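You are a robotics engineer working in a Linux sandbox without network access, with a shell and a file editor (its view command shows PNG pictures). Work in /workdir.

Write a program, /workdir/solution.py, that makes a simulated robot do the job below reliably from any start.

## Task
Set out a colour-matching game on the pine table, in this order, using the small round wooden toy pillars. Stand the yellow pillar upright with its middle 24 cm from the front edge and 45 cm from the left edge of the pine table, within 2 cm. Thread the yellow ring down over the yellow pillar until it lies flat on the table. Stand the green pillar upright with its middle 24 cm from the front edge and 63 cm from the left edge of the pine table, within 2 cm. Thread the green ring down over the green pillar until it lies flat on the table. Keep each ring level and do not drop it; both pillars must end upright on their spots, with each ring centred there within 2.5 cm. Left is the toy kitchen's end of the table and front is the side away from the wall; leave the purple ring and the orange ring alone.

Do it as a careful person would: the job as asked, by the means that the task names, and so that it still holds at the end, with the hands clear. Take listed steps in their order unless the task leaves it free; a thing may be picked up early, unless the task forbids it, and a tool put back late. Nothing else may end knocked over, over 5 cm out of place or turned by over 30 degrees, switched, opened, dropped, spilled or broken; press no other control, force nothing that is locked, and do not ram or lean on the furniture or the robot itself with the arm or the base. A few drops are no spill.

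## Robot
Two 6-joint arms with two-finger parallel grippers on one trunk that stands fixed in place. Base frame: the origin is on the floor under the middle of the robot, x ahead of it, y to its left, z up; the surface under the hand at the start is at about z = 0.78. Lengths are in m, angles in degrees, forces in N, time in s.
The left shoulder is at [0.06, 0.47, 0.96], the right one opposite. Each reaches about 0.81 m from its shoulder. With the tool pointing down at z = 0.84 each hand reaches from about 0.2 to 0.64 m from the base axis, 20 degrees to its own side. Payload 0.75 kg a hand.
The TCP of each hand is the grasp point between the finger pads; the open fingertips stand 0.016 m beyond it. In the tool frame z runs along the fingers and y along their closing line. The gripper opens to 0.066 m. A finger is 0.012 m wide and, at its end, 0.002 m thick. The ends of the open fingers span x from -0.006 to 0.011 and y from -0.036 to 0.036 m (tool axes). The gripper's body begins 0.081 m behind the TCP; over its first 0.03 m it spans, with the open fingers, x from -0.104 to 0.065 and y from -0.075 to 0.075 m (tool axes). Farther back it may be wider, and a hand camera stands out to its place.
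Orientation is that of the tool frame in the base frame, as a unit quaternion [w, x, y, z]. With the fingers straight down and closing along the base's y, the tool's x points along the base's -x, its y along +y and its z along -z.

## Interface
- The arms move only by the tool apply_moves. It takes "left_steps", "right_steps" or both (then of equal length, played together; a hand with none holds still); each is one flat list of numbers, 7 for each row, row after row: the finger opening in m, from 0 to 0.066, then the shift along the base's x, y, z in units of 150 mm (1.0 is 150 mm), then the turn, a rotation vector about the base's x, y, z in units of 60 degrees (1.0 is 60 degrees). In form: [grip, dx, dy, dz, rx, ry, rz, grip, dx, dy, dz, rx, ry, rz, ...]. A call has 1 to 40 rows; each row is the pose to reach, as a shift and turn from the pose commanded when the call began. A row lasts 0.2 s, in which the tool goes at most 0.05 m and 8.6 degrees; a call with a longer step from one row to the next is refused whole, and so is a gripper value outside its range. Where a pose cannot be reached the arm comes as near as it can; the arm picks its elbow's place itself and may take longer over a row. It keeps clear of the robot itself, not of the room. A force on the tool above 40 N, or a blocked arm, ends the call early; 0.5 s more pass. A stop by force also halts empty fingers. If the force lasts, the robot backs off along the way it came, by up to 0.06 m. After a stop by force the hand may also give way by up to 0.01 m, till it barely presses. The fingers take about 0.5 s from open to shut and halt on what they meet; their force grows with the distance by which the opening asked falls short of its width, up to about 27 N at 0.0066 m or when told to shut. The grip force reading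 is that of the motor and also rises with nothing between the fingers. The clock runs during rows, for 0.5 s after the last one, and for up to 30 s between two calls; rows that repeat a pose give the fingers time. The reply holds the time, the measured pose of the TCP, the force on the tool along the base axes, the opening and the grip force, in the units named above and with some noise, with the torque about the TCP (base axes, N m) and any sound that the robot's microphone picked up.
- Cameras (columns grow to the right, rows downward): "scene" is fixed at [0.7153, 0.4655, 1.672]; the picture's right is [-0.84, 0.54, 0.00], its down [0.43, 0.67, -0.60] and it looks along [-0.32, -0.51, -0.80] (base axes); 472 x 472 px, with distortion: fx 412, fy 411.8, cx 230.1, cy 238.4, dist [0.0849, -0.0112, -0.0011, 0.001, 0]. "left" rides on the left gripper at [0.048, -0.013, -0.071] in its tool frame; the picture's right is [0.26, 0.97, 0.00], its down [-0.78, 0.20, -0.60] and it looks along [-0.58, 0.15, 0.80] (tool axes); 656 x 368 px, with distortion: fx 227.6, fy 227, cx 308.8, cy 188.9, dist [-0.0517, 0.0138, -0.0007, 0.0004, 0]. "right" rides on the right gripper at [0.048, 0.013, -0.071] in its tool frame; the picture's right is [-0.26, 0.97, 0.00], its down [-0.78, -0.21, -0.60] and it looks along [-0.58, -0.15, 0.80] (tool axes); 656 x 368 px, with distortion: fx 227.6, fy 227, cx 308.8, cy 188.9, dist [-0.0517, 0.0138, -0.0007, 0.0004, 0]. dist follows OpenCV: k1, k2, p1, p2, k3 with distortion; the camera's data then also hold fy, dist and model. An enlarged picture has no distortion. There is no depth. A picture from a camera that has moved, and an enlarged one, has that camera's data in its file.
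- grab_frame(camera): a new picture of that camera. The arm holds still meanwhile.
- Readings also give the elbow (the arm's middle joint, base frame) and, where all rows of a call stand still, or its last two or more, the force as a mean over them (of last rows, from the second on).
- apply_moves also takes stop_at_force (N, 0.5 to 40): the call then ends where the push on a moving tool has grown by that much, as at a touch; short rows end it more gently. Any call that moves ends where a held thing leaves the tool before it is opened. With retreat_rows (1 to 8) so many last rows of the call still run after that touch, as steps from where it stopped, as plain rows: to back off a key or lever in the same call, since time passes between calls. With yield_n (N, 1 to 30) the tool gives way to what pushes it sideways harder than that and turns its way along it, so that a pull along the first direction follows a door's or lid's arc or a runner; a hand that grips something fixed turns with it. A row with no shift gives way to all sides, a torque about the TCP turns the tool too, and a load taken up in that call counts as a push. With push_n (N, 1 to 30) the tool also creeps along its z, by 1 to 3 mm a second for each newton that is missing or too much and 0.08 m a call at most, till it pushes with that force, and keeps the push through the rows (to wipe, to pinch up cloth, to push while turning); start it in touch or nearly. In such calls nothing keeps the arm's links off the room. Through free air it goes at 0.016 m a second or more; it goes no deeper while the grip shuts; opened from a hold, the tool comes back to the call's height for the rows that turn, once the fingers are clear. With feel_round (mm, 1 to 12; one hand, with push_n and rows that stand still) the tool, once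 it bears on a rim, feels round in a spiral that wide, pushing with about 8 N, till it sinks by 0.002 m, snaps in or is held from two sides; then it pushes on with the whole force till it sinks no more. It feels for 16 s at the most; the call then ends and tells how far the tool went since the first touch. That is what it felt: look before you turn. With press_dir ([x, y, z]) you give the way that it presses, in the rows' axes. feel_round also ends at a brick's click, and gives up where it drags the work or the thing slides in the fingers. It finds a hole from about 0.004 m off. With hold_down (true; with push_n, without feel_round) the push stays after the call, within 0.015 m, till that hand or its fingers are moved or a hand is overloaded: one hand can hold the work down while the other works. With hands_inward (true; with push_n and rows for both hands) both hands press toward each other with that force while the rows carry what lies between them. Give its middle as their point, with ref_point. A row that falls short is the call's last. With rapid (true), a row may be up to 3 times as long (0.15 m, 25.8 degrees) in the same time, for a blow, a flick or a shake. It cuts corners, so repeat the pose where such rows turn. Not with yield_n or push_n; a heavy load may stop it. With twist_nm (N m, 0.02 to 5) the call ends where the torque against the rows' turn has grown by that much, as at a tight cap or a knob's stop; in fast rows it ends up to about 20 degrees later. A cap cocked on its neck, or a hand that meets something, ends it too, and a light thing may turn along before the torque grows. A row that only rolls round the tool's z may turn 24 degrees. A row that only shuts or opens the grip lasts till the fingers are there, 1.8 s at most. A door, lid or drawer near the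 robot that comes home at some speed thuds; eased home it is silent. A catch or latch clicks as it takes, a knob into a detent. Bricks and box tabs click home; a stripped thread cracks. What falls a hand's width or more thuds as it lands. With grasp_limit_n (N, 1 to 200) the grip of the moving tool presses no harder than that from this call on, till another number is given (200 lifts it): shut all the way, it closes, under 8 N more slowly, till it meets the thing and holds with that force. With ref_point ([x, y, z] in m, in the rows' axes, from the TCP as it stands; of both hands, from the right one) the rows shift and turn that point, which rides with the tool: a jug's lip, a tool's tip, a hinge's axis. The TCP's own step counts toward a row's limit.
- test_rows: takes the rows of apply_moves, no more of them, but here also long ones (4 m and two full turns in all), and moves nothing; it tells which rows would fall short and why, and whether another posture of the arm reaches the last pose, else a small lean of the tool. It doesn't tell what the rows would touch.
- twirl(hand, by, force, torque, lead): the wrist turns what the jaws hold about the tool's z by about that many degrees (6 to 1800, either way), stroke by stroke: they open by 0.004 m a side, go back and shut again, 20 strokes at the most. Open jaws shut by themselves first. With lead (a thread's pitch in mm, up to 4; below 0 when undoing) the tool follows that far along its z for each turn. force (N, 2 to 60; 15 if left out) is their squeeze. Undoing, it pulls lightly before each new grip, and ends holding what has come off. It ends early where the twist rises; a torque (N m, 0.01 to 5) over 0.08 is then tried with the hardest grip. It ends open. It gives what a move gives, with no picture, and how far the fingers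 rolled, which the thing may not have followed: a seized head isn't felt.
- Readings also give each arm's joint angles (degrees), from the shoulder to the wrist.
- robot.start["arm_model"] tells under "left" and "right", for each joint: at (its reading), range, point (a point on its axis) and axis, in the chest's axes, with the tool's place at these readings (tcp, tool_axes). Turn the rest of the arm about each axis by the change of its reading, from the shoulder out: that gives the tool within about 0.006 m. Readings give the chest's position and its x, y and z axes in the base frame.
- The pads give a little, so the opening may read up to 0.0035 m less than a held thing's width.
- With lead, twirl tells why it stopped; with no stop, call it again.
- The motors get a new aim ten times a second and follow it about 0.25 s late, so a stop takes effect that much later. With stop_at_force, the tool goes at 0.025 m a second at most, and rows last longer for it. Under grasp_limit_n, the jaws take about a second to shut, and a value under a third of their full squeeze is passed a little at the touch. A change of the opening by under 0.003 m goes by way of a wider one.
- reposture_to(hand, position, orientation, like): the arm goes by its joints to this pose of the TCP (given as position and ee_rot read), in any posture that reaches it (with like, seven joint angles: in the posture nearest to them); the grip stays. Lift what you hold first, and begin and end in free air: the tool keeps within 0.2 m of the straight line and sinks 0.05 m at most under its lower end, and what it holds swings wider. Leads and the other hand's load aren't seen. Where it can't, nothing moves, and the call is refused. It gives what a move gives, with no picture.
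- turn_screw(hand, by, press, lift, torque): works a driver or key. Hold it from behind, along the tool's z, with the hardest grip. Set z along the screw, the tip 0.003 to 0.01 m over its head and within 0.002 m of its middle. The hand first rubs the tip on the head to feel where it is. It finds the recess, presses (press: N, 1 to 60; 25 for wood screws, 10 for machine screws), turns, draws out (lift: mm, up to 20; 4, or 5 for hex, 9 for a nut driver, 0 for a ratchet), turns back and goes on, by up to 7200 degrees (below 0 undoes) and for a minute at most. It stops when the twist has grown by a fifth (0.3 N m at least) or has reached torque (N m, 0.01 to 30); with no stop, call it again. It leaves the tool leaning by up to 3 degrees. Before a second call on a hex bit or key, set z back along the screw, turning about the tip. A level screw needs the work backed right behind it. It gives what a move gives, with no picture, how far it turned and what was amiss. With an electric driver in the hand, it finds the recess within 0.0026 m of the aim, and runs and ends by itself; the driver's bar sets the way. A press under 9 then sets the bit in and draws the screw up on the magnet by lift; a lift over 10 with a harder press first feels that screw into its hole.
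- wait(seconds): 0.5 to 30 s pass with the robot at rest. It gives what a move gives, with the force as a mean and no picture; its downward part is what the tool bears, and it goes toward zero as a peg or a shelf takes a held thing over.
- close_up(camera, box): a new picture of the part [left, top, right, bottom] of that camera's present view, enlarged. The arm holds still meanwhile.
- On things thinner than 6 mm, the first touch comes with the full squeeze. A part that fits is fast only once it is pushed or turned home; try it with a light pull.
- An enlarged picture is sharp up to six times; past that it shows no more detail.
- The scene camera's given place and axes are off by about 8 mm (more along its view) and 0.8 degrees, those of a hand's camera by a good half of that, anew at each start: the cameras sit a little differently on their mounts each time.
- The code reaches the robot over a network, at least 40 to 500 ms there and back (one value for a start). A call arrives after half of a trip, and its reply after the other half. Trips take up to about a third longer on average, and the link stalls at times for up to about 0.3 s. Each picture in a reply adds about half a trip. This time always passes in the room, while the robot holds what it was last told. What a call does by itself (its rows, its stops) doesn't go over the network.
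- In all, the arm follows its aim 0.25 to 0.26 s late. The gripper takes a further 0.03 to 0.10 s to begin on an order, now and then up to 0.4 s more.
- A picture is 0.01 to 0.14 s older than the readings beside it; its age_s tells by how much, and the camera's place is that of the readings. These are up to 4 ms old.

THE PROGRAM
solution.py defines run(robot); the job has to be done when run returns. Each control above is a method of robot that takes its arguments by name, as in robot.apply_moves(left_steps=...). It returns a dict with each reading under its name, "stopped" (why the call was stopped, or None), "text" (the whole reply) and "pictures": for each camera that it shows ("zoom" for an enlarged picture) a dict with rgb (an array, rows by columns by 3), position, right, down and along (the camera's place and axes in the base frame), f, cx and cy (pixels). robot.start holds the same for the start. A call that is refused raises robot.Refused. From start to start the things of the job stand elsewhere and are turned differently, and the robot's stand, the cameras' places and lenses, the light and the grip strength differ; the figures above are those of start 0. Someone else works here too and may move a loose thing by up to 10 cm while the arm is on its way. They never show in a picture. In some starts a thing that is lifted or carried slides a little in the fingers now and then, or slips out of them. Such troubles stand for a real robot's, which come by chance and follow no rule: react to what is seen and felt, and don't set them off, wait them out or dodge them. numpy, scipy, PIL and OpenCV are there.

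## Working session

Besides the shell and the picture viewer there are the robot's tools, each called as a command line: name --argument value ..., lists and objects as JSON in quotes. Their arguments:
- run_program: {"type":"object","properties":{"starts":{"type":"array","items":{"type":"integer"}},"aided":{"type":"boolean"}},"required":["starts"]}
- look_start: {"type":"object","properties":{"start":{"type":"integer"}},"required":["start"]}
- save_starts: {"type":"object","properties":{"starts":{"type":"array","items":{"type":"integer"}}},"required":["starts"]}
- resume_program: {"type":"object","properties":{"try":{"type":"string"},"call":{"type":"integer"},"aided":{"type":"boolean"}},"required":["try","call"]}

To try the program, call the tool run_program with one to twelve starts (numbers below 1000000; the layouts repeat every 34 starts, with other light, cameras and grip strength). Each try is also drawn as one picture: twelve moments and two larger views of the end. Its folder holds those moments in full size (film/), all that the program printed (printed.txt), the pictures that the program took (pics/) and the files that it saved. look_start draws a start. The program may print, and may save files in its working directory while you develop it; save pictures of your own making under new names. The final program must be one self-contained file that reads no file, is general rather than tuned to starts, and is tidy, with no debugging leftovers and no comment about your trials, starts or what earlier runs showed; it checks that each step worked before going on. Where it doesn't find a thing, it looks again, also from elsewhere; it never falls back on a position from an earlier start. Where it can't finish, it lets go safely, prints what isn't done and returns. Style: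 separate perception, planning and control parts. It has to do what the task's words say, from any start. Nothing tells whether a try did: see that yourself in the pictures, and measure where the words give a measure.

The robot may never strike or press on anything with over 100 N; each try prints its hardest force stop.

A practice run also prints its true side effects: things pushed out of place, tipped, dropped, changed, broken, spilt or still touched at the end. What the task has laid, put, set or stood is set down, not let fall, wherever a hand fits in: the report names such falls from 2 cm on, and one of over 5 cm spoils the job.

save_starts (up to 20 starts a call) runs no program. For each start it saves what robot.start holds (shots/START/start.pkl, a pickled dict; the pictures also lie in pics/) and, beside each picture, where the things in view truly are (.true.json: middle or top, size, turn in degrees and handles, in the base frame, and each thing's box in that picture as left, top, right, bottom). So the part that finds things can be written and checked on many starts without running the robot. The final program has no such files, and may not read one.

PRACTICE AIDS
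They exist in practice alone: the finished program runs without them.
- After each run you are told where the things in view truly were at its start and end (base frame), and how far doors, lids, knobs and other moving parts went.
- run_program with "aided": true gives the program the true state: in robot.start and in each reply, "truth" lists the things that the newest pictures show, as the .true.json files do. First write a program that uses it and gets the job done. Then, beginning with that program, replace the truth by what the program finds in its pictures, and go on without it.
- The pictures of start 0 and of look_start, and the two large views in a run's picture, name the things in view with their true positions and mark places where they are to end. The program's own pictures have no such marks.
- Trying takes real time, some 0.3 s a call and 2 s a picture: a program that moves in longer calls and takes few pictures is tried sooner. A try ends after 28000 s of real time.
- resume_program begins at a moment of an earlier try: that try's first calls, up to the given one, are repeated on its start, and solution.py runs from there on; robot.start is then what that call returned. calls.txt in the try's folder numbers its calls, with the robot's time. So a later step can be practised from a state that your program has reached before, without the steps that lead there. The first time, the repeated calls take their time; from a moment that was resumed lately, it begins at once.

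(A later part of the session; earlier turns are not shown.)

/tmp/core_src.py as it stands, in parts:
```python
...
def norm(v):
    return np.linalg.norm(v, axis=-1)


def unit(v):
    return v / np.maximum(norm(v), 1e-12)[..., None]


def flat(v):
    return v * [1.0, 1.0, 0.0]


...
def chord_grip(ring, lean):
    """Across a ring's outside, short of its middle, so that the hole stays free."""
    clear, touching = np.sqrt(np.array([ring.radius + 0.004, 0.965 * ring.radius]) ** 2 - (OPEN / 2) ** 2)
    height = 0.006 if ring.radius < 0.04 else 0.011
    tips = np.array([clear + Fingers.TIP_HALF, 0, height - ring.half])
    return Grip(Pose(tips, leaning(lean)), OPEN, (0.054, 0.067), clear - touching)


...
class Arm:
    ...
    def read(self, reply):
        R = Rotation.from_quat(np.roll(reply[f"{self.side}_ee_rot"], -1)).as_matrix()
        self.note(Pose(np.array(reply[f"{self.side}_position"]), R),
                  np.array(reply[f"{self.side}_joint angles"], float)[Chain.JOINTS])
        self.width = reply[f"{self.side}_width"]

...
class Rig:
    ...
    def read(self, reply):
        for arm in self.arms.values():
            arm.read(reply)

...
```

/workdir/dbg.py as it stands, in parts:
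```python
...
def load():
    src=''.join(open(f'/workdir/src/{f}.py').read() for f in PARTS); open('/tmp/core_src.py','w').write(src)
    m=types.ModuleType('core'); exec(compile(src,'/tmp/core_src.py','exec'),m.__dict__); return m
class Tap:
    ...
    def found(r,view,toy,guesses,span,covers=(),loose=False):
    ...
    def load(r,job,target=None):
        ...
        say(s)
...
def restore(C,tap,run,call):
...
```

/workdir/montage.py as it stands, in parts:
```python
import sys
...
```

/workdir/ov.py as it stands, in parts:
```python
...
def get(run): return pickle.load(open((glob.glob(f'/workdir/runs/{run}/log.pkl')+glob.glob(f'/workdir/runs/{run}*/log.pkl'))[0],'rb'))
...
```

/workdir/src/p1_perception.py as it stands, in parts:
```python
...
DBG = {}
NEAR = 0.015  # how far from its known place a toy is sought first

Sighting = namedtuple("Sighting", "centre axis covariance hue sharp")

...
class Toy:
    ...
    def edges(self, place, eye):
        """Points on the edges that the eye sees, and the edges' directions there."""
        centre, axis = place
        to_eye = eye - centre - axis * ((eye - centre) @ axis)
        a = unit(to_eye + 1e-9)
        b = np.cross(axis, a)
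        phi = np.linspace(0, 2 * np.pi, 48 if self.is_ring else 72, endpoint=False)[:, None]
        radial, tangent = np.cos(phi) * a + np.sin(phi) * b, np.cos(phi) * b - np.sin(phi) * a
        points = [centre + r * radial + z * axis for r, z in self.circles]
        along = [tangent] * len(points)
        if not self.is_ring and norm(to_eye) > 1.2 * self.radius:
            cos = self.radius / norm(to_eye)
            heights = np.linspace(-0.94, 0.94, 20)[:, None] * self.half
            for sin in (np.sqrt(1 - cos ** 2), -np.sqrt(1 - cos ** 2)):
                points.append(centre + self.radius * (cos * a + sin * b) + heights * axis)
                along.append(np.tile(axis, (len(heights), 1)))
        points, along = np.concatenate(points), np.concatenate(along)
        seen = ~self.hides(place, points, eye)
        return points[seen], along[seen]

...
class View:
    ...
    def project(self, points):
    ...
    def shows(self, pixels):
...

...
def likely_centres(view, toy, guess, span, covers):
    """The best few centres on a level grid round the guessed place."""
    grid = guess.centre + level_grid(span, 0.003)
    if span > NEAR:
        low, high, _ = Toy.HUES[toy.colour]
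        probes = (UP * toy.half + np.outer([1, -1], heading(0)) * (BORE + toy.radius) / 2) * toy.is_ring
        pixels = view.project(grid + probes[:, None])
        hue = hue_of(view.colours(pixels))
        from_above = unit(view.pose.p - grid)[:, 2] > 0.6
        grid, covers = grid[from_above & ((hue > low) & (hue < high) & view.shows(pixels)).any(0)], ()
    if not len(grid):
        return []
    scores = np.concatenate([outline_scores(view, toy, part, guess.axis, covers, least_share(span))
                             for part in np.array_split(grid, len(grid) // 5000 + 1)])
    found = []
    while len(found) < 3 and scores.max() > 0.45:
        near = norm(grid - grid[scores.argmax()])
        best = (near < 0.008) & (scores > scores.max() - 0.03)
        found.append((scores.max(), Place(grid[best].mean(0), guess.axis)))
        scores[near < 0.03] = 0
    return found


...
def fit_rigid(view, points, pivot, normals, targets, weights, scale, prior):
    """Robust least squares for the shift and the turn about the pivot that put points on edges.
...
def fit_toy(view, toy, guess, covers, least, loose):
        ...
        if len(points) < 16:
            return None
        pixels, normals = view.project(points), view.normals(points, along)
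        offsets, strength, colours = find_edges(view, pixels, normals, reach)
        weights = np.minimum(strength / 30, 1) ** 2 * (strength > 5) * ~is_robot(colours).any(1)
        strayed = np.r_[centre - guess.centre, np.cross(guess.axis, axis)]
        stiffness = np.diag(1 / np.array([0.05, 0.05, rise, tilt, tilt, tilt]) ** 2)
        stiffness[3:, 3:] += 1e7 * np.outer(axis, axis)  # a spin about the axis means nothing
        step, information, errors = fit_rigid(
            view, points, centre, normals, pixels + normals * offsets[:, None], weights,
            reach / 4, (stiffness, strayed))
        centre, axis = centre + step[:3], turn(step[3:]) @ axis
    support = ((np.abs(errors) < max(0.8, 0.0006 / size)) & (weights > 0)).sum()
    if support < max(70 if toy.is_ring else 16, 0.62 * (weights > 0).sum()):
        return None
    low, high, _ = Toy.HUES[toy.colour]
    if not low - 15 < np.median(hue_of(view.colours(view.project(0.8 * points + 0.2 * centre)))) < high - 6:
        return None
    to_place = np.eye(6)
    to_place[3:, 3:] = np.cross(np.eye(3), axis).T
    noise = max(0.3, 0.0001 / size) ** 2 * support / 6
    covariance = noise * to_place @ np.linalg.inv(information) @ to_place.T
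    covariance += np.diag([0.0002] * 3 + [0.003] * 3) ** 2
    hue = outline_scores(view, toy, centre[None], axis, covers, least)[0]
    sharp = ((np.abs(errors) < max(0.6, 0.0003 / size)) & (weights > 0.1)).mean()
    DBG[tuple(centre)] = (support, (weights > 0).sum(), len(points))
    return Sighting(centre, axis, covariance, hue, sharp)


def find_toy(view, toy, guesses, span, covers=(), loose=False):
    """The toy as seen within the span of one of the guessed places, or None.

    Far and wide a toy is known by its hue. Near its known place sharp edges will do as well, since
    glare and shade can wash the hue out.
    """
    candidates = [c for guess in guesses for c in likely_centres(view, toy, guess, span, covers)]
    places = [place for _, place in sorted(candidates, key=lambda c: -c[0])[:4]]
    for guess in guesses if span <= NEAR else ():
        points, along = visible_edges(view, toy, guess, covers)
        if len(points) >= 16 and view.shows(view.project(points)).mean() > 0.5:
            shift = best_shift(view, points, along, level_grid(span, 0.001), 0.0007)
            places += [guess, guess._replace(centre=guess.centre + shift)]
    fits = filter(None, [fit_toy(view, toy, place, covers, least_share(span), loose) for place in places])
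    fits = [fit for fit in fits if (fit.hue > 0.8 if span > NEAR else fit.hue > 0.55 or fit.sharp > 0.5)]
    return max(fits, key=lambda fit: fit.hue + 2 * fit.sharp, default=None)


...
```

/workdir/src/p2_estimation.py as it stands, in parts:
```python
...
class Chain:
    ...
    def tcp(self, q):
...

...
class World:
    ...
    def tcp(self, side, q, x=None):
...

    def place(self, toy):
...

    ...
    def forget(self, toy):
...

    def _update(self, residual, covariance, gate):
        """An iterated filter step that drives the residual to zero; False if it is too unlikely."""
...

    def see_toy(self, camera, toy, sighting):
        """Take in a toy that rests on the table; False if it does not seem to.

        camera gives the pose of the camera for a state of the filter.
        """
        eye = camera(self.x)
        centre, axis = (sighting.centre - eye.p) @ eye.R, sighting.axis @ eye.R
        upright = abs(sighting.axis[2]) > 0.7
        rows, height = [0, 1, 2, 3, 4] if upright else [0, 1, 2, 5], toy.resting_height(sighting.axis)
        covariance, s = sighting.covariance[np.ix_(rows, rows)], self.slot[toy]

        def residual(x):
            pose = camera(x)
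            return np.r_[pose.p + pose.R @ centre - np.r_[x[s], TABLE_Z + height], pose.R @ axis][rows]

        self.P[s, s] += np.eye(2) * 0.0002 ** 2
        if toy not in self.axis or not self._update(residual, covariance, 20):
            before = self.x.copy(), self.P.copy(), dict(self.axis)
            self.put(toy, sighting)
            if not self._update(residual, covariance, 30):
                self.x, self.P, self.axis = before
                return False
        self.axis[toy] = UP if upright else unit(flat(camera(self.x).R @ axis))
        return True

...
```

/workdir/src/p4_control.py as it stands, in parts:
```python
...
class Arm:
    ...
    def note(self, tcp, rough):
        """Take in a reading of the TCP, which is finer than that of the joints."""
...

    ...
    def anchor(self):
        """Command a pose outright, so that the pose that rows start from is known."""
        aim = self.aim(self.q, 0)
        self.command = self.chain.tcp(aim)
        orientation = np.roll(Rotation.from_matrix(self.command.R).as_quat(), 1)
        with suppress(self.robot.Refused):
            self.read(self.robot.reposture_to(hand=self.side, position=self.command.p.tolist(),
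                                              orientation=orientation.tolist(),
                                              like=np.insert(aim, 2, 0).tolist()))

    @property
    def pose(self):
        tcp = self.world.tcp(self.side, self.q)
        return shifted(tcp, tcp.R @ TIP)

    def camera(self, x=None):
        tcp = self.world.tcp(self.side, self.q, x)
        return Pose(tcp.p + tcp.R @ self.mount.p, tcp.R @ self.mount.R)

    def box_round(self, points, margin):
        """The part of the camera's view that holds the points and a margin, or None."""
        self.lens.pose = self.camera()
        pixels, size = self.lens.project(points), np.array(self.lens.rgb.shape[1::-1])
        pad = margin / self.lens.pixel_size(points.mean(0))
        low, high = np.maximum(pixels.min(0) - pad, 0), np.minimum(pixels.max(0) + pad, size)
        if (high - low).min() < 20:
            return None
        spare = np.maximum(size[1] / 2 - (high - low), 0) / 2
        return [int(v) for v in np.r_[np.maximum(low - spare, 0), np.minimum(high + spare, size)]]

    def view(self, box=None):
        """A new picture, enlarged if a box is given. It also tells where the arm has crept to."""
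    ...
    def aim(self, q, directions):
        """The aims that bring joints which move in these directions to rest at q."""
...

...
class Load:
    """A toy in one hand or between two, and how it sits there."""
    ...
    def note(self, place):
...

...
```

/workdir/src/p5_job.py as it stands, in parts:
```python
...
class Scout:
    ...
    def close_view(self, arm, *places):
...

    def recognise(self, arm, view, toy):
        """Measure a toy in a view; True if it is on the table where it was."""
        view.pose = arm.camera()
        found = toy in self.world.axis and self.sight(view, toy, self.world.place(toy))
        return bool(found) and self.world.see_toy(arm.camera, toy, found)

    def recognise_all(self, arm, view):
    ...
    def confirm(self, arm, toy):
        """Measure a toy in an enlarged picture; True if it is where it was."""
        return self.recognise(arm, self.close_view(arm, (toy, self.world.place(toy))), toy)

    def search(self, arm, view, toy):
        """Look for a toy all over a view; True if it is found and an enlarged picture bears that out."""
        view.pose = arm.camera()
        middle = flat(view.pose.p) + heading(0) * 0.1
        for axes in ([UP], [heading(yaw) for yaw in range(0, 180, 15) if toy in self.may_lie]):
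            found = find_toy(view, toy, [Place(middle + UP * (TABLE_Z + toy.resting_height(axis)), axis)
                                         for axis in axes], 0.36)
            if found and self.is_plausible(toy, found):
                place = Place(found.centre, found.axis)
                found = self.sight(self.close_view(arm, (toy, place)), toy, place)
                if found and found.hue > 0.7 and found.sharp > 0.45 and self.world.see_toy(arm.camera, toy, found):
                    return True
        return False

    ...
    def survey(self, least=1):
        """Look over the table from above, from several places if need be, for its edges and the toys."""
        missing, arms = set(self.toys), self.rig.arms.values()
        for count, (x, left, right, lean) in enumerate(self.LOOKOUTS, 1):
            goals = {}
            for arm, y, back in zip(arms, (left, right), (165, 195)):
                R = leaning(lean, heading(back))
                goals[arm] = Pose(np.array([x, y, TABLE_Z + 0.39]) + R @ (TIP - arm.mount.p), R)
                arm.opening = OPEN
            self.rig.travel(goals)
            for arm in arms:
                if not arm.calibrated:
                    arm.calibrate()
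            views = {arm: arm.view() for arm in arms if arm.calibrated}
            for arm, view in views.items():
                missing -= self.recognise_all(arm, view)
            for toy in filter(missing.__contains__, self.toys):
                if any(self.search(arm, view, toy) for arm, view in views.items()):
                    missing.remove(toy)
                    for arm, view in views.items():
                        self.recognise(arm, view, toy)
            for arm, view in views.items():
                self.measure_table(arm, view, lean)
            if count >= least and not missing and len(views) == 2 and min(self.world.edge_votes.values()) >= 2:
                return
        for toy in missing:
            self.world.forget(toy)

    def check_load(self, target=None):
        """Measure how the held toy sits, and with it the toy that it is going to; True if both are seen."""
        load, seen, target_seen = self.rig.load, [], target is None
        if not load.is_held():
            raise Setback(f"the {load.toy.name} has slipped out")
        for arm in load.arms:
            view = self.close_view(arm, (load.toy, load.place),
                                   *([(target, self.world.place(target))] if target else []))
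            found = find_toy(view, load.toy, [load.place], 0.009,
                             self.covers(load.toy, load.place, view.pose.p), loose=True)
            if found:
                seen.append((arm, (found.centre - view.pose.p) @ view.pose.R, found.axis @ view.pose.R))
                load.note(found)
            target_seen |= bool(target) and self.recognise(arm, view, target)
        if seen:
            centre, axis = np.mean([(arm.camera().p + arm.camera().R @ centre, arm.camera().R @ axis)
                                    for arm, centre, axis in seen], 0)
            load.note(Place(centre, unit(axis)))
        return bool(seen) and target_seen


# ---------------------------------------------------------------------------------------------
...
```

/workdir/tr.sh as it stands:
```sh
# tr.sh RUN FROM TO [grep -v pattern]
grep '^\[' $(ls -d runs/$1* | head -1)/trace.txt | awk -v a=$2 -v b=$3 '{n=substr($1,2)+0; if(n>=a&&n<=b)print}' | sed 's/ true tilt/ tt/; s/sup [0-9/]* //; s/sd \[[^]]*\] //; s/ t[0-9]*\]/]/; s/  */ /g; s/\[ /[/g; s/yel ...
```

View /workdir/view/m.png

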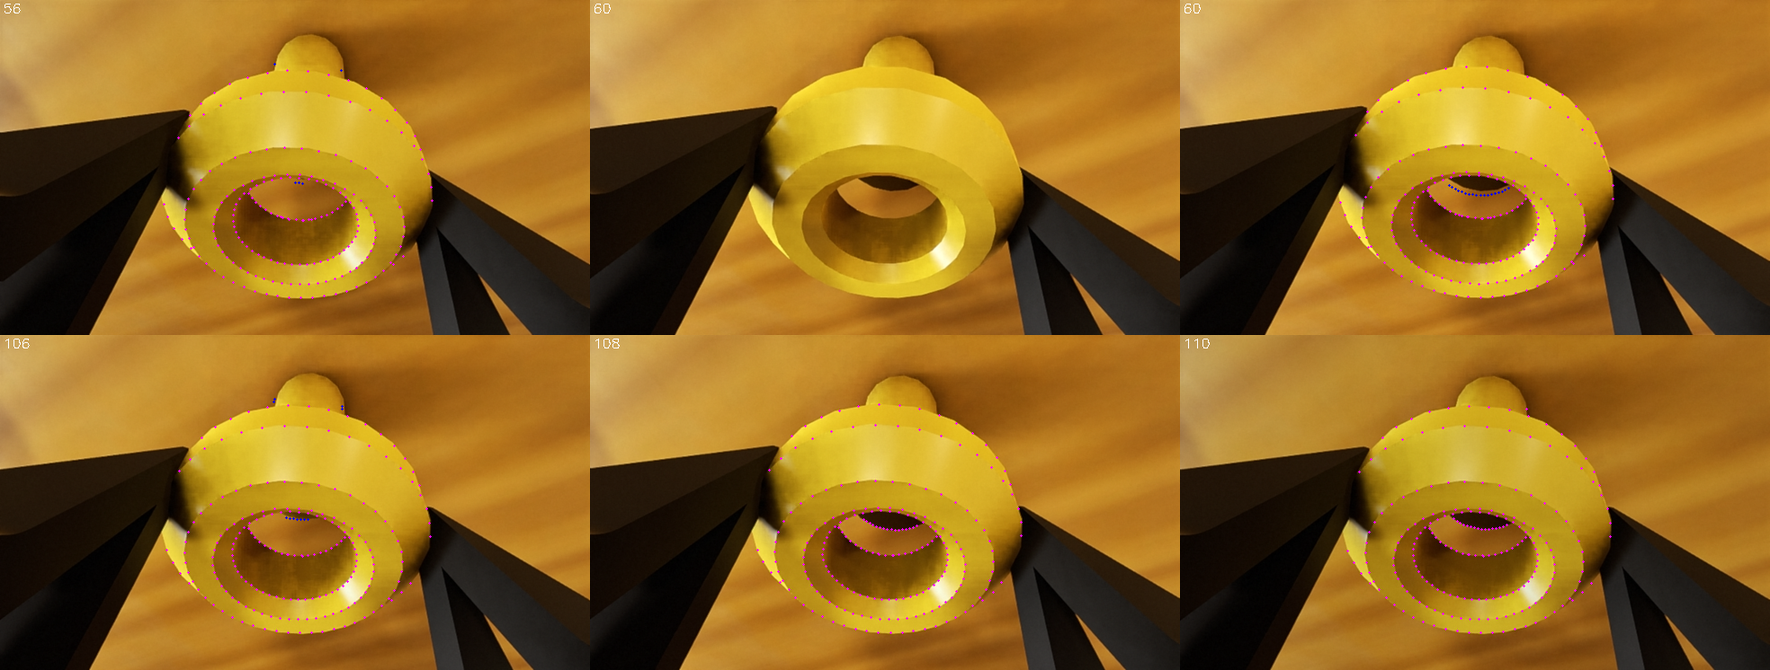

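```bash
cd /workdir && python3 - <<'E'
def sub(f,a,b):
    s=open(f).read(); assert s.count(a)==1,(f,a,s.count(a)); open(f,'w').write(s.replace(a,b))
f='src/p1_perception.py'
sub(f,'''        points = [centre + r * radial + z * axis for r, z in self.circles]
''','''        circles, facing = self.circles, np.copysign(1, (eye - centre) @ axis)
        if not self.is_ring:  # the far end's bevel is out of sight
            circles = [circles[int(facing < 0)], (self.radius, facing * (self.BEVEL - self.half))]
        points = [centre + r * radial + z * axis for r, z in circles]
''')
sub(f,'''    fits = [fit for fit in fits if (fit.hue > 0.8 if span > NEAR else fit.hue > 0.55 or fit.sharp > 0.5)]
''','''    if span > NEAR:
        fits = [fit for fit in fits if fit.hue > 0.8]
    else:
        fits = [fit for fit in fits
                if (fit.hue > 0.55 or fit.sharp > 0.5) and norm(fit.centre - guesses[0].centre) < 1.4 * NEAR]
''')
E
cat > dips.py <<'E'
import sys,re,glob,numpy as np
for run in sys.argv[1:]:
    on=False; mv=None
    for l in open(glob.glob(f'/workdir/runs/{run}/trace.txt')[0]):
        if '== start_onto green' in l: on=True; print('--',run)
        elif '== release' in l: on=False
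        if not on: continue
        n=l[1:].split()[0]
        V=[np.array(x.split(),float) for x in re.findall(r'\[([-\d. e]+)\]',l[l.index(']')+1:])] if l[0]=='[' else []
        if '] move' in l and len(V)==6: mv=V
        elif 'LOAD' in l and mv:
            a,b=mv[0]+mv[1],mv[3]+mv[4]; bot=V[0][2]-13
            f=lambda v,p=1:' '.join(f'{x:.{p}f}' for x in v)
            print(n,f'h{bot-780:.0f}','miss',f(V[2]) if len(V)>2 else '', 'ax',f(V[1],0),'tips',f([a[2]-bot,b[2]-bot],0),'sp %.0f'%np.linalg.norm(a-b),'ez',f([mv[1][2],mv[4][2]],0),'F',f([np.linalg.norm(mv[2]),np.linalg.norm(mv[5])],0),'' if 'False' not in l else 'UNSEEN')
        elif 'SETB' in l or '==' in l: print(l[:70].strip())
E
python3 dips.py 031_start4 031_start9 031_start10
```

```text
-- 031_start4
[152 t252] == start_onto green pillar
155 h77 miss  ax -0 0 tips 9 9 sp 73 ez 2 1 F 11 13 
[156 t260] SETBACK a move was cut short (stopped in row 10 (left hand)
159 h74 miss 8.3 -4.5 14.2 ax -0 -0 tips 10 10 sp 75 ez 6 2 F 6 12 
162 h79 miss 1.4 -0.9 19.8 ax 5 -23 tips 22 -4 sp 73 ez 28 0 F 28 16 
165 h74 miss 5.6 -2.8 14.5 ax -1 8 tips 4 15 sp 75 ez 7 13 F 8 26 
168 h75 miss 6.4 -1.9 15.0 ax -3 4 tips 6 13 sp 74 ez 8 14 F 27 24 
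171 h74 miss 0.7 -2.2 13.8 ax 3 -13 tips 17 2 sp 73 ez 17 2 F 25 12 
174 h68 miss 1.8 0.0 8.4 ax 2 -2 tips 11 9 sp 74 ez 8 2 F 6 26 
177 h69 miss 1.7 -1.1 9.0 ax -1 1 tips 8 11 sp 74 ez 4 5 F 7 27 
180 h65 miss -0.8 -1.6 4.8 ax -0 -0 tips 9 11 sp 74 ez 1 1 F 12 11 
183 h61 miss 1.0 -2.3 0.8 ax 1 -7 tips 12 6 sp 74 ez 9 1 F 7 21 
186 h68 miss -0.3 2.3 8.1 ax 3 -7 tips 11 6 sp 74 ez 8 -0 F 21 26 
189 h66 miss 3.1 -1.9 6.3 ax -0 2 tips 6 12 sp 75 ez 2 3 F 26 24 
192 h65 miss 0.3 -0.8 5.1 ax -2 5 tips 3 13 sp 74 ez -3 4 F 24 26 
195 h66 miss 1.0 -0.6 5.6 ax -0 -2 tips 7 10 sp 74 ez 2 1 F 14 24 
198 h62 miss 1.6 -0.1 1.5 ax -0 0 tips 6 10 sp 74 ez 6 6 F 8 18 
201 h66 miss -0.0 1.1 6.0 ax -0 0 tips 4 11 sp 74 ez -0 3 F 23 25 
204 h62 miss 0.9 -0.7 2.0 ax 1 -1 tips 5 6 sp 74 ez 7 4 F 16 12 
207 h64 miss -0.1 -3.0 3.5 ax 0 -2 tips 5 4 sp 74 ez -1 -2 F 15 24 
210 h64 miss 0.3 -1.3 4.1 ax 2 -6 tips 8 2 sp 74 ez 4 -4 F 21 25 
213 h64 miss 1.5 2.3 4.5 ax -0 4 tips 3 9 sp 75 ez -1 3 F 6 17 
216 h66 miss 1.5 -2.8 6.3 ax -0 -2 tips 5 4 sp 74 ez 2 1 F 7 24 
219 h64 miss -1.3 -0.3 4.1 ax 1 -3 tips 6 4 sp 74 ez 3 -2 F 19 22 
222 h62 miss 0.6 -0.0 2.1 ax -0 1 tips 4 5 sp 74 ez 7 7 F 9 23 
225 h64 miss -0.8 -0.7 3.8 ax -0 1 tips 3 5 sp 74 ez -3 -0 F 10 11 
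228 h61 miss 0.2 -0.6 1.2 ax -1 3 tips 3 4 sp 74 ez 5 6 F 7 13 
231 h64 miss -0.8 -0.2 4.1 ax -1 1 tips 4 2 sp 74 ez -1 0 F 19 26 
234 h62 miss 1.1 -1.4 2.3 ax -0 -1 tips 7 1 sp 74 ez 9 7 F 9 22 
237 h64 miss -0.1 -1.2 3.8 ax 0 -0 tips 5 1 sp 74 ez -1 -0 F 15 24 
240 h62 miss 0.7 -1.1 2.1 ax 2 -2 tips 7 -1 sp 74 ez 9 5 F 9 14 
243 h68 miss -1.9 -1.3 8.2 ax 2 1 tips 3 -1 sp 73 ez 2 3 F 18 27 
246 h65 miss -0.7 -0.2 5.3 ax 0 -0 tips 3 -2 sp 74 ez 2 1 F 9 26 
249 h62 miss -0.2 -1.3 2.5 ax 1 2 tips -1 -2 sp 73 ez 5 7 F 8 11 
252 h65 miss -0.7 0.1 4.8 ax -1 -1 tips -1 -5 sp 72 ez -2 -0 F 17 26 
255 h62 miss -0.5 -0.8 1.6 ax -2 4 tips -2 -4 sp 73 ez 6 7 F 16 16 
258 h63 miss -1.1 -0.7 3.4 ax -1 0 tips -2 -6 sp 72 ez -3 1 F 11 17 
261 h64 miss -1.0 -0.9 4.5 ax -0 0 tips -2 -6 sp 72 ez -0 1 F 10 21 
264 h62 miss 2.3 0.6 2.1 ax 0 1 tips -0 -7 sp 72 ez 7 7 F 15 21 
267 h63 miss 1.0 -1.3 3.2 ax 0 -1 tips -1 -8 sp 72 ez -2 -1 F 14 27 
270 h64 miss 0.9 -2.4 4.5 ax 1 -2 tips -1 -9 sp 72 ez 2 -1 F 13 21 
273 h66 miss 1.6 -1.4 5.9 ax 1 -2 tips -2 -9 sp 72 ez 3 1 F 18 16 
276 h64 miss -1.0 -1.9 4.2 ax 1 -2 tips -1 -9 sp 71 ez 2 -1 F 3 17 
279 h56 miss 1.0 -0.4 -3.7 ax -6 4 tips -4 -8 sp 71 ez -0 1 F 7 17 
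[279 t399] == lower
282 h40 miss  ax 0 -4 tips 4 -12 sp 72 ez 5 0 F 11 23 
285 h23 miss  ax 1 -3 tips 3 -12 sp 72 ez 3 -0 F 23 20 
[285 t407] SETBACK the left arm cannot reach
[285 t407] == let_go
[286 t410] == lower
[286 t410] SETBACK the left arm cannot reach
-- 031_start9
[126 t152] == start_onto green pillar
129 h77 miss  ax 2 -5 tips 15 8 sp 72 ez 5 -0 F 13 13 
132 h76 miss 6.7 -4.1 16.0 ax 1 -3 tips 12 7 sp 75 ez 4 0 F 31 30 
135 h63 miss 2.0 -1.8 3.5 ax -2 4 tips 8 15 sp 76 ez -3 2 F 21 21 
138 h63 miss 0.2 0.1 3.4 ax -2 4 tips 8 15 sp 75 ez -4 3 F 22 21 
141 h62 miss -0.6 1.4 2.5 ax 0 -1 tips 11 12 sp 75 ez -2 -1 F 10 12 
144 h62 miss 0.8 0.2 2.2 ax 0 -1 tips 10 11 sp 75 ez 6 6 F 21 15 
147 h63 miss 1.0 0.1 3.2 ax -0 -0 tips 11 12 sp 75 ez -1 -0 F 17 13 
150 h62 miss 2.6 -0.5 1.6 ax 0 -1 tips 11 12 sp 75 ez 7 6 F 11 15 
153 h63 miss -0.2 0.1 3.3 ax 0 0 tips 10 12 sp 75 ez -1 -1 F 22 12 
156 h62 miss 0.8 -0.9 1.8 ax -0 1 tips 10 12 sp 75 ez 6 7 F 16 13 
159 h66 miss -0.3 0.4 5.7 ax -1 3 tips 9 13 sp 74 ez -1 4 F 22 11 
162 h62 miss 1.2 -0.6 2.5 ax 1 -2 tips 11 9 sp 74 ez 8 5 F 16 17 
165 h65 miss -0.3 -0.9 5.1 ax 2 -4 tips 12 8 sp 74 ez 2 -1 F 19 12 
168 h66 miss 0.2 -1.1 5.5 ax 2 -3 tips 13 8 sp 74 ez 4 -0 F 5 13 
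171 h58 miss 0.2 -1.0 -2.4 ax 3 -7 tips 14 6 sp 73 ez 6 -2 F 10 10 
174 h54 miss -0.1 -1.5 -5.5 ax 3 -6 tips 15 6 sp 73 ez 6 -2 F 9 17 
[174 t191] == lower
177 h40 miss  ax 3 -7 tips 15 6 sp 73 ez 8 -1 F 8 9 
180 h25 miss  ax 5 -12 tips 17 2 sp 73 ez 10 -4 F 8 10 
183 h9 miss  ax 4 -5 tips 13 7 sp 74 ez 6 -1 F 8 20 
[184 t203] SETBACK the green ring does not come down
[184 t203] == let_go
[185 t204] == lower
-- 031_start10
[107 t129] == start_onto green pillar
110 h77 miss  ax 1 1 tips 13 11 sp 73 ez 2 2 F 11 12 
113 h73 miss 3.2 -1.8 12.9 ax -0 1 tips 13 10 sp 75 ez 0 1 F 16 23 
116 h64 miss 1.5 0.3 4.4 ax 0 -0 tips 12 12 sp 75 ez 0 0 F 20 8 
119 h61 miss 1.5 0.5 0.6 ax 1 -0 tips 12 10 sp 75 ez 6 5 F 10 15 
122 h64 miss 0.2 -0.2 4.3 ax 0 -1 tips 12 9 sp 73 ez 1 -1 F 24 24 
125 h60 miss 0.7 0.6 0.3 ax -0 -0 tips 12 10 sp 73 ez 5 5 F 8 13 
128 h64 miss 0.1 0.4 4.3 ax 0 -1 tips 12 9 sp 73 ez 1 -0 F 11 12 
131 h60 miss 0.9 0.5 0.3 ax -0 -0 tips 12 9 sp 73 ez 5 5 F 8 11 
134 h65 miss 0.5 -0.8 5.4 ax 1 -4 tips 14 7 sp 72 ez 4 -1 F 8 11 
137 h56 miss -0.9 0.4 -3.9 ax 1 -1 tips 12 8 sp 72 ez 2 -1 F 15 8 
[137 t153] == lower
140 h40 miss  ax 1 -2 tips 14 7 sp 73 ez 2 1 F 7 10 
143 h23 miss  ax 1 -2 tips 14 7 sp 74 ez 2 0 F 5 9 
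146 h7 miss  ax 1 -2 tips 14 7 sp 74 ez 3 1 F 5 9 
```

```bash
cd /workdir && cat > bias.py <<'E'
import sys,re,glob,pickle,numpy as np
np.set_printoptions(precision=1,suppress=True,floatmode='fixed')
for run in sys.argv[1:]:
    d=glob.glob(f'/workdir/runs/{run}')[0]; log,fits=pickle.load(open(d+'/log.pkl','rb'))
    for part in open(d+'/trace.txt').read().split('== start_onto ')[1:]:
        col=part.split()[0]; E=[]; per={}
        for l in part.split('== lower')[0].split('== let_go')[0].split('\n'):
            if ' miss ' not in l or 'False' in l: continue
            n=int(l[1:].split()[0]); V=[np.array(x.split(),float) for x in re.findall(r'\[([-\d. e]+)\]',l[l.index(']')+1:])]
            if not 3<V[2][2]<12: continue
            T=log[n][2].get('truth') or []
            g=lambda name:[np.array(t['centre'])*1000 for t in T if t['name']==name and np.linalg.norm(np.array(t['centre'][:2])*1000-V[0][:2])<25]
            r,p=g('stacking ring'),g('toy pillar')
            if not r: continue
            if not p:
                p=[np.array(t['centre'])*1000 for k in range(n,0,-1) for t in log[k][2].get('truth') or [] if t['name']=='toy pillar' and np.linalg.norm(np.array(t['centre'][:2])*1000-V[0][:2])<25][:1]
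            t=(r[0]-p[0]); mid=V[2]+np.r_[13*np.radians(V[1]),0]
            E.append(mid-t+[0,0,43])
            for k,call in enumerate((n-1,n) if col=='green' else (n,)):
                F={f[2].split()[1]:f[7] for f in fits if f[0]==call}
                if F.get('ring') and F.get('pillar'): per.setdefault(k,[]).append((F['ring'][0]-F['pillar'][0])*1000-t)
        if E: print(run,col,len(E),'bias',np.mean(E,0),'sd',np.std(E,0),'cams',*[np.mean(v,0) for v in per.values()])
E
python3 bias.py 030_start0 030_start4 031_start4 031_start9 031_start10 031_start13; python3 - <<'E'
import pickle
log,_=pickle.load(open('/workdir/runs/031_start9/log.pkl','rb'))
print([t for t in log[140][2]['truth']][:3]); print(log[139][2]['text'][:900])
E
python3 ov.py 031_start9 2 1 140 141 143 144
```

```text
030_start0 yellow 1 bias [-1.2  1.1  1.1] sd [0.0 0.0 0.0] cams [-0.0  0.6 -0.2]
030_start0 green 3 bias [-0.1  0.2  2.5] sd [0.1 0.1 0.4] cams [-0.3  2.6  3.0] [-0.1 -1.9  1.9]
030_start0 yellow 2 bias [ 0.2  0.1 -0.3] sd [0.6 0.2 0.5] cams [-0.0  0.1 -0.2]
030_start4 yellow 2 bias [-0.3 -0.1 -0.4] sd [0.0 0.2 0.2] cams [-0.2 -0.3 -0.5]
030_start4 green 8 bias [-0.9 -0.8  2.1] sd [0.4 0.3 0.2] cams [-1.3  1.5  1.0] [-0.4 -3.3  2.6]
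031_start4 yellow 2 bias [-0.5  0.1  0.8] sd [0.3 0.2 0.0] cams [-0.5 -0.1  0.7]
031_start4 green 25 bias [-0.2 -1.5  2.1] sd [0.5 1.2 0.6] cams [-0.8  1.4  0.6] [-0.1 -2.0  2.4]
031_start9 yellow 2 bias [ 0.1 -0.3 -0.3] sd [0.1 0.1 0.0] cams [ 0.4 -0.4 -0.6]
031_start9 green 7 bias [ 0.2 -1.4  2.1] sd [0.4 0.5 0.3] cams [0.5 0.3 0.1] [ 0.2 -3.6  3.6]
031_start10 yellow 1 bias [-0.2  0.7  0.1] sd [0.0 0.0 0.0] cams [ 0.5  0.1 -0.9]
031_start10 green 4 bias [ 0.4 -0.6  0.6] sd [0.2 0.6 0.5] cams [ 0.4  0.3 -0.4] [ 0.6 -1.8  0.8]
031_start13 yellow 5 bias [-0.3  0.1 -0.2] sd [0.5 0.6 0.4] cams [-0.4  0.3 -0.0]
031_start13 green 22 bias [-0.0 -1.8  3.3] sd [0.7 1.9 0.5] cams [-1.1  2.6  3.6] [ 0.3 -3.9  3.3]
031_start13 green 3 bias [-0.7 -1.1  3.2] sd [0.2 0.1 0.1] cams [-0.4  1.2  2.9] [-1.0 -3.8  4.3]
[{'name': 'toy pillar', 'centre': [0.479, 0.111, 0.81], 'size': [0.03, 0.03, 0.06], 'yaw': 109.0, 'tilt': 0, 'foot_top_z': [0.78, 0.84]}, {'name': 'pine table', 'top': [0.47, -0.245, 0.78], 'size': [0.85, 0.42], 'yaw': -90.0}, {'name': 'stacking ring', 'centre': [0.48, 0.111, 0.793], 'size': [0.07, 0.07, 0.026], 'yaw': -105.0, 'tilt': 0, 'foot_top_z': [0.78, 0.806]}]
time_s: 164.9
left_position: [0.4601, -0.0215, 0.8693]
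left_ee_rot: [0.247, 0.482, 0.825, -0.159]
left_contact_force: [6.0, -2.1, -7.7]
left_mean force: [5.65, -1.99, -7.85]
left_torque: [0.29, -0.07, 0.0]
left_width: 0.066
left_grasp_force: 0.1
left_joint angles: [48.2, 42.0, 0.0, 69.1, 14.0, 36.5, -21.3]
left_elbow: [0.223, 0.2871, 1.143]
right_position: [0.4925, -0.0985, 0.867]
right_ee_rot: [-0.155, 0.757, -0.594, -0.225]
right_contact_force: [-5.9, -9.7, 2.4]
right_mean force: [-6.43, -10.29, 3.37]
right_torque: [-0.25, -0.12, 0.06]
right_width: 0.066
right_grasp_force: 0.1
right_joint angles: [30.4, 44.6, 0.0, 63.9, 33.5, 67.6, -85.4]
right_elbow: [0.278, -0.3421, 1.132]
left joints allow a turn about the tool's z of: [150.0, -190.0]
right joints allow a turn about the tool's z of: [260.0, -90.0]
chest position: [-0.0, -0.0001, 0.96]
chest axes: [[1.0, 0.0, 0.0], [0.0, 1.0, 0.0], [
```

View /workdir/view/m.png

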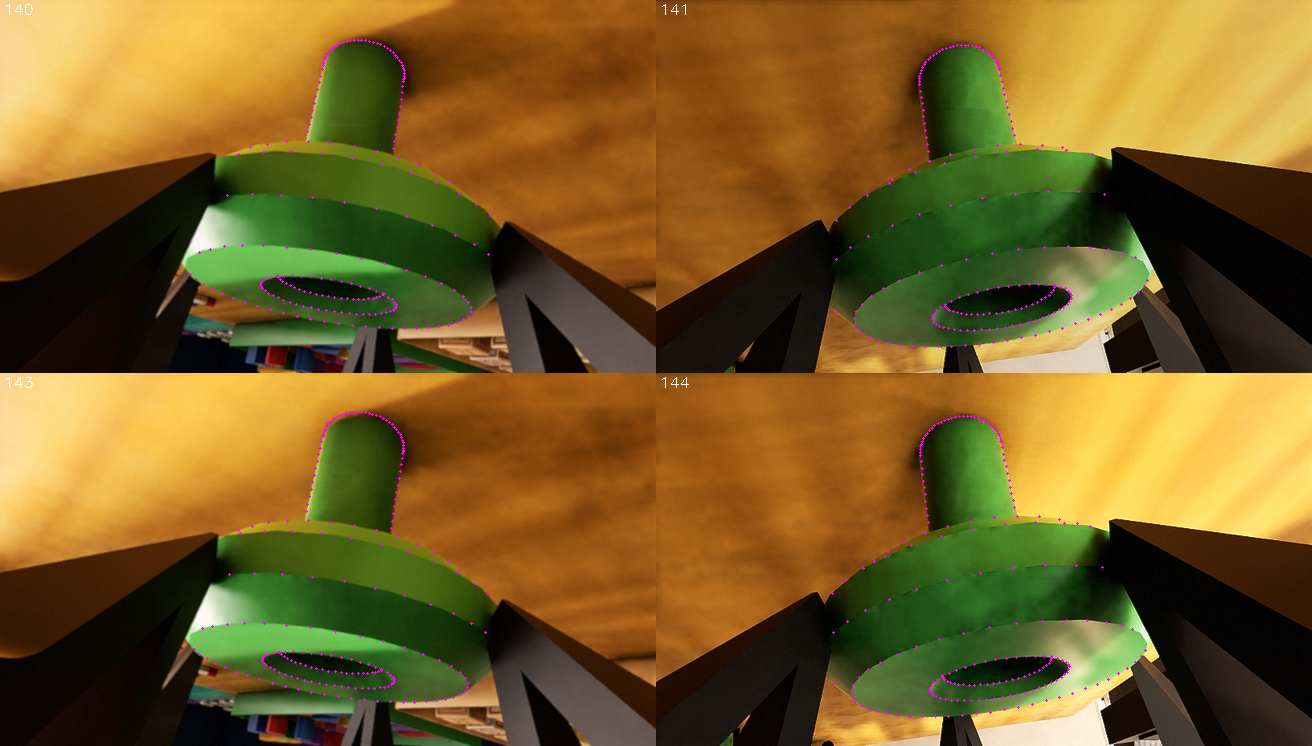

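```bash
cd /workdir && python3 - <<'E'
def sub(f,a,b):
    s=open(f).read(); assert s.count(a)==1,(f,a,s.count(a)); open(f,'w').write(s.replace(a,b))
def between(f,a,b,new):
    s=open(f).read(); i=s.index(a); j=s.index(b,i); open(f,'w').write(s[:i]+new+s[j:])
f='src/p1_perception.py'
sub(f,'''        step, information, errors = fit_rigid(
            view, points, centre, normals, pixels + normals * offsets[:, None], weights,
            reach / 4, (stiffness, strayed))
''','''        problem = centre, normals, pixels + normals * offsets[:, None], weights, reach / 4, (stiffness, strayed)
        step, information, errors = fit_rigid(view, points, *problem)
''')
sub(f,'''    covariance = noise * to_place @ np.linalg.inv(information) @ to_place.T
    covariance += np.diag([0.0002] * 3 + [0.003] * 3) ** 2
''','''    # Blur and facets make a toy look a little wider or slimmer, and with that nearer or farther.
    radial = unit(np.cross(axis, np.cross(points - centre, axis)))
    swell = 10 * (fit_rigid(view, points + 0.1 * SIZE_DOUBT * radial, *problem)[0] - step)
    covariance = to_place @ (noise * np.linalg.inv(information) + np.outer(swell, swell)) @ to_place.T
    covariance += np.diag([0.0002] * 3 + [0.003] * 3) ** 2
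''')
sub(f,'''NEAR = 0.015  # how far from its known place a toy is sought first
''','''NEAR = 0.015  # how far from its known place a toy is sought first
SIZE_DOUBT = 0.0004  # how much a toy's radius may seem to differ from what it is
''')
f='src/p2_estimation.py'
sub(f,'''    def see_toy(self, camera, toy, sighting):
        """Take in a toy that rests on the table; False if it does not seem to.

        camera gives the pose of the camera for a state of the filter.
        """
        eye = camera(self.x)
        centre, axis = (sighting.centre - eye.p) @ eye.R, sighting.axis @ eye.R
        upright''','''    def anchored(self, camera, sighting):
        """A function that gives the middle and the axis of a sighted toy for a state of the filter.

        camera gives the pose of the camera for such a state.
        """
        eye = camera(self.x)
        centre, axis = (sighting.centre - eye.p) @ eye.R, sighting.axis @ eye.R

        def located(x):
            pose = camera(x)
            return np.r_[pose.p + pose.R @ centre, pose.R @ axis]

        return located

    def see_twice(self, first, second, covariance):
        """Take in that two anchored sightings are of one and the same level toy."""
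        self._update(lambda x: (first(x) - second(x))[:5], covariance[:5, :5], 40)

    def see_toy(self, camera, toy, sighting, may_have_moved):
        """Take in a toy that rests on the table; False if it does not seem to."""
        located = self.anchored(camera, sighting)
        upright''')
sub(f,'''            pose = camera(x)
            return np.r_[pose.p + pose.R @ centre - np.r_[x[s], TABLE_Z + height], pose.R @ axis][rows]
''','''            return (located(x) - np.r_[x[s], TABLE_Z + height, 0, 0, 0])[rows]
''')
sub(f,'''            if not self._update(residual, covariance, 30):
''','''            if not (may_have_moved and self._update(residual, covariance, 30)):
''')
sub(f,'unit(flat(camera(self.x).R @ axis))','unit(flat(located(self.x)[3:]))')
f='src/p5_job.py'
sub(f,'''    def recognise(self, arm, view, toy):
''','''    def recognise(self, arm, view, toy, may_have_moved=False):
''')
sub(f,'return bool(found) and self.world.see_toy(arm.camera, toy, found)','return bool(found) and self.world.see_toy(arm.camera, toy, found, may_have_moved)')
sub(f,'''        """Measure a toy in an enlarged picture; True if it is where it was."""
        return self.recognise(arm, self.close_view(arm, (toy, self.world.place(toy))), toy)
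''','''        """Measure a toy in an enlarged picture; True if it is about where it was."""
        return (toy in self.world.axis and arm.looks_at(self.world.place(toy).centre)
                and self.recognise(arm, self.close_view(arm, (toy, self.world.place(toy))), toy, True))
''')
sub(f,'self.world.see_toy(arm.camera, toy, found):\n                    return True','self.world.see_toy(arm.camera, toy, found, True):\n                    return True')
sub(f,'''                if any(self.search(arm, view, toy) for arm, view in views.items()):
''','''                if (any(self.confirm(arm, toy) for arm in views)
                        or any(self.search(arm, view, toy) for arm, view in views.items())):
''')
between(f,'''            if found:
                seen.append(''','''        return bool(seen) and''','''            if found:
                seen.append(self.world.anchored(arm.camera, found))
                covariance = covariance + found.covariance
                load.note(found)
            if len(seen) == 2:
                self.world.see_twice(*seen, covariance)
            target_seen |= bool(target) and self.recognise(arm, view, target, True)
        if seen:
            centre, axis = np.split(np.mean([located(self.world.x) for located in seen], 0), 2)
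            load.note(Place(centre, unit(axis)))
''')
sub(f,'load, seen, target_seen = self.rig.load, [], target is None','load, seen, covariance, target_seen = self.rig.load, [], 0, target is None')
f='src/p4_control.py'
sub(f,'''    def box_round(self, points, margin):''','''    def looks_at(self, point):
        """Whether a point is in the camera's view, and near enough to be measured."""
        self.lens.pose = self.camera()
        return self.lens.shows(self.lens.project(point)) and norm(point - self.lens.pose.p) < 0.55

    def box_round(self, points, margin):''')
between(f,'''        aim = self.aim(self.q, 0)
        self.command = self.chain.tcp(aim)''','''    @property
    def pose(self):''','''        aim = self.aim(self.q, 0)
        command = self.chain.tcp(aim)
        orientation = np.roll(Rotation.from_matrix(command.R).as_quat(), 1)
        with suppress(self.robot.Refused):
            self.read(self.robot.reposture_to(hand=self.side, position=command.p.tolist(),
                                              orientation=orientation.tolist(),
                                              like=np.insert(aim, 2, 0).tolist()))
            self.command = command

''')
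E
cat > rp.py <<'E'
"""replay of the green take + hover with the present estimator: rp.py radius doubt run..."""
import sys,re,glob,pickle,numpy as np,dbg
C=dbg.load(); rad,C.SIZE_DOUBT=float(sys.argv[1])/1000,float(sys.argv[2])/1000
class Fake:
    Refused=RuntimeError
    def __init__(s,log,i): s.log=log; s.i=i; s.start=[e[2] for e in log[:i+1] if e[0]=='apply_moves'][-1]
    def __getattr__(s,n):
        def f(**k): s.i+=1; return s.log[s.i][2]
        return f
for run in sys.argv[3:]:
    d=f'/workdir/runs/{run}'; log,fits=pickle.load(open(d+'/log.pkl','rb')); L=open(d+'/trace.txt').read().split('\n')
    ev=[(int(l[1:].split()[0]),l.split('== ')[1]) for l in L if '== ' in l]
    for k,(n,e) in enumerate(ev):
        if not e.startswith('start_onto') : continue
        col=e.split()[1]; a=ev[k-2][0]; b=min(ev[k+1][0],n+45); R=Fake(log[:],a); keep=log[0]
        job=dbg.restore(C,R,run,a); job.pillars[col].__init__(col,'pillar',rad,.06); ring,pil=job.rings[col],job.pillars[col]; E=[]; miss=0
        while R.i<b:
            nm,kw,r=log[R.i+1]
            if not r.get('pictures') or nm not in('close_up','grab_frame'): R.i+=1; job.rig.read(r); continue
            F=[f for f in fits if f[0]==R.i+1]; arm=job.arms[kw['camera']]
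            if not any(f[6] for f in F):
                job.scout.recognise_all(arm,arm.view()) if nm=='grab_frame' else job.scout.recognise(arm,arm.view([1]),ring,True); continue
            if not job.rig.load:
                pl=job.world.place(ring); job.world.forget(ring)
                job.rig.load=C.Load(ring,{x:C.chord_grip(ring,30) for x in (job.arms.values() if col=='green' else [arm])},C.Place(pl.centre+[0,0,.013],C.UP))
            job.rig.load.first_spacing=0
            f=[f for f in F if f[6]][0]; g=f[7] or f[3][0]; e=arm.camera(); job.rig.load.note(C.Place(e.p+e.R@((g[0]-f[1][0])@f[1][1]),e.R@(g[1]@f[1][1])))
            t=len(F)>1; ok=job.scout.check_load(pil if t else None); miss+=t and not ok
            c=job.rig.load.place.centre; m=(c-job.world.place(pil).centre)*1000
            if t and ok and 46<m[2]<57:
                g=lambda name:[np.array(t['centre'])*1000 for k in range(R.i,0,-1) for t in log[k][2].get('truth') or [] if t['name']==name and np.linalg.norm(np.array(t['centre'][:2])-c[:2])<.025][0]
                E.append(m-g('stacking ring')+g('toy pillar'))
        if E: print(run,col,len(E),'bias',np.mean(E,0),'sd',np.std(E,0),'unseen',miss,flush=True)
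E
R="030_start0 030_start4 031_start4 031_start9 031_start10 031_start13"
(python3 rp.py 14.9 0.4 $R > /tmp/a.txt 2>&1 & python3 rp.py 14.7 0.4 $R > /tmp/b.txt 2>&1; wait); cat /tmp/a.txt; echo; cat /tmp/b.txt
```

```text
030_start0 yellow 5 bias [-1.6  1.1  1.3] sd [0.3 0.3 0.7] unseen 0
030_start0 green 4 bias [0.1 0.1 0.7] sd [0.1 0.2 0.4] unseen 0
030_start0 yellow 5 bias [-0.   0.1 -0.2] sd [0.4 0.3 0.3] unseen 0
030_start4 yellow 8 bias [-0.4  0.1  0.2] sd [0.4 0.2 0.3] unseen 1
030_start4 green 7 bias [-0.6  0.   0.4] sd [0.5 0.2 0.3] unseen 0
031_start4 yellow 3 bias [-0.4 -0.   0.1] sd [0.2 0.3 0.7] unseen 0
031_start4 green 9 bias [-0.   0.5  0.2] sd [0.5 0.4 0.3] unseen 0
031_start9 yellow 4 bias [-0.8  0.2  0.9] sd [0.5 0.4 0.5] unseen 0
031_start9 green 3 bias [-0.   0.6  0.3] sd [0.5 0.3 0.1] unseen 0
031_start10 yellow 2 bias [-1.1  1.3  1.1] sd [0.1 0.1 0.3] unseen 0
031_start10 green 5 bias [0.3 0.2 0.1] sd [0.3 0.5 0.3] unseen 0
031_start13 yellow 5 bias [-1.3  0.6  1.1] sd [0.4 0.3 0.3] unseen 0
031_start13 yellow 6 bias [-0.7  0.4  0.2] sd [0.5 0.5 0.3] unseen 0
031_start13 green 5 bias [-0.2 -0.6  0.9] sd [0.5 0.4 0.2] unseen 0
031_start13 green 3 bias [-0.4 -0.5  1.2] sd [0.1 0.1 0.1] unseen 0

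030_start0 yellow 5 bias [-1.4  1.   1. ] sd [0.3 0.3 0.7] unseen 0
030_start0 green 3 bias [0.1 0.1 0.6] sd [0.1 0.2 0.4] unseen 0
030_start0 yellow 5 bias [ 0.1  0.1 -0.5] sd [0.4 0.3 0.4] unseen 0
030_start4 yellow 6 bias [-0.2 -0.1 -0.5] sd [0.3 0.3 0.3] unseen 1
030_start4 green 7 bias [-0.6  0.   0.3] sd [0.5 0.2 0.3] unseen 0
031_start4 yellow 3 bias [-0.3 -0.1 -0.1] sd [0.2 0.2 0.7] unseen 1
031_start4 green 11 bias [ 0.   0.6 -0. ] sd [0.5 0.4 0.3] unseen 0
031_start9 yellow 4 bias [-0.7  0.1  0.7] sd [0.4 0.4 0.5] unseen 0
031_start9 green 3 bias [0.1 0.6 0.2] sd [0.4 0.3 0.1] unseen 0
031_start10 yellow 2 bias [-0.8  1.1 -0. ] sd [0.1 0.1 0.6] unseen 0
031_start10 green 5 bias [0.4 0.2 0. ] sd [0.3 0.5 0.3] unseen 0
031_start13 yellow 5 bias [-1.2  0.5  0.8] sd [0.3 0.3 0.2] unseen 0
031_start13 yellow 6 bias [-0.6  0.2 -0.1] sd [0.5 0.6 0.3] unseen 0
031_start13 green 4 bias [-0.2 -0.6  0.8] sd [0.5 0.5 0.2] unseen 0
031_start13 green 3 bias [-0.4 -0.5  1.1] sd [0.1 0.1 0.1] unseen 0
```

```bash
cd /workdir && sed -i 's/if t and ok and 46<m\[2\]<57:/if t and ok and 44<m[2]<51:/; s/        col=e.split()\[1\]; a=/        if os.environ.get("COL",e.split()[1])!=e.split()[1]: continue\n        col=e.split()[1]; a=/; s/^import sys,re/import os,sys,re/' rp.py && sed -i "s/^class Fake:/exec(os.environ.get('X',''))\nclass Fake:/" rp.py && R="030_start0 030_start4 031_start4 031_start9 031_start10 031_start13"; export COL=yellow
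(python3 rp.py 14.75 0.4 $R > /tmp/a.txt 2>&1 & python3 rp.py 14.75 0.1 $R > /tmp/b.txt 2>&1; wait); paste <(cut -c1-45 /tmp/a.txt) <(cut -c18-45 /tmp/b.txt); python3 ov.py 031_start10 2 1.2 55r 57r; bash tr.sh 031_start10 52 59
```

```text
030_start0 yellow 4 bias [-1.5  1.   1.6] sd 	 4 bias [-1.   0.7  0.7] sd 
030_start0 yellow 5 bias [-0.1  0.1 -0.4] sd 	 4 bias [ 0.2 -0.1 -0.8] sd 
030_start4 yellow 8 bias [-0.3  0.  -0.3] sd 	 8 bias [-0.3 -0.  -0.3] sd 
031_start4 yellow 2 bias [-0.3  0.1  0.5] sd 	 2 bias [-0.2  0.   0.3] sd 
031_start9 yellow 3 bias [-0.8 -0.   1. ] sd 	 3 bias [-0.1 -0.5 -0.2] sd 
031_start10 yellow 1 bias [-0.9  1.3  0.7] sd	w 1 bias [-0.9  1.2  0.9] sd
031_start13 yellow 4 bias [-1.3  0.6  1. ] sd	w 4 bias [-1.   0.4  0.5] sd
031_start13 yellow 6 bias [-0.5  0.1  0. ] sd	w 5 bias [-0.4  0.1 -0.3] sd
[52] move l [420. 121.3 859.9] e [0.1 -0.8 2.2] r 0.2 w 63.0 F [0 1 -8]
[53] see yring [429.1 111.6 869.3] ax [0.1 0.1] hue 1.00 sh 0.88 d [-0. 0. -0.] err [5. 5. -1.] tt 1
[53] LOAD yring [429.1 111.6 869.3] ax [0.1 0.1]
[54] move l [479. 75.1 857.9] e [0. 0.5 -1.3] r 0.2 w 63.0 F [-19 17 -2]
[55] see yring [488. 66.5 863.7] ax [0.2 -0.1] hue 1.00 sh 0.91 d [0. -0. -0.] err [6. 6. -1.] tt 1
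[55] MISS ypillar
[55] LOAD yring [488. 66.5 863.7] ax [0.2 -0.1] miss [-0.3 0.4 10.7] seen False
[56] move l [479. 75.1 850. ] e [0.4 -0.2 -0.9] r 0.2 w 63.0 F [4 -2 6]
[57] see yring [488.2 66.2 856.2] ax [-0. -0.] hue 1.00 sh 0.89 d [0. 0. 0.] err [6. 7. -1.] tt 1
[57] see ypillar [486.7 68.1 810.1] ax [-0.1 -0.1] hue 0.94 sh 1.00 d [-1.6 2. 0.1] err [6. 7. 0.] tt 0
[57] LOAD yring [488.7 65.1 857.1] ax [-0.2 0.2] miss [0.8 -1.3 4.1] seen True
[58] move l [478.6 75.3 840.9] e [0.4 0. -0.5] r 0.1 w 61.7 F [0 1 4]
[59] see yring [487.1 66.5 845.4] ax [3.6 -4.7] hue 0.75 sh 0.25 d [-0.6 -0.1 -1.9] err [4. 8. -1.] tt 17
[59] MISS ypillar
[59] LOAD yring [487.1 66.5 845.4] ax [3.6 -4.7] miss [-1.7 1.3 -7.5] seen False
[59] == lower
```

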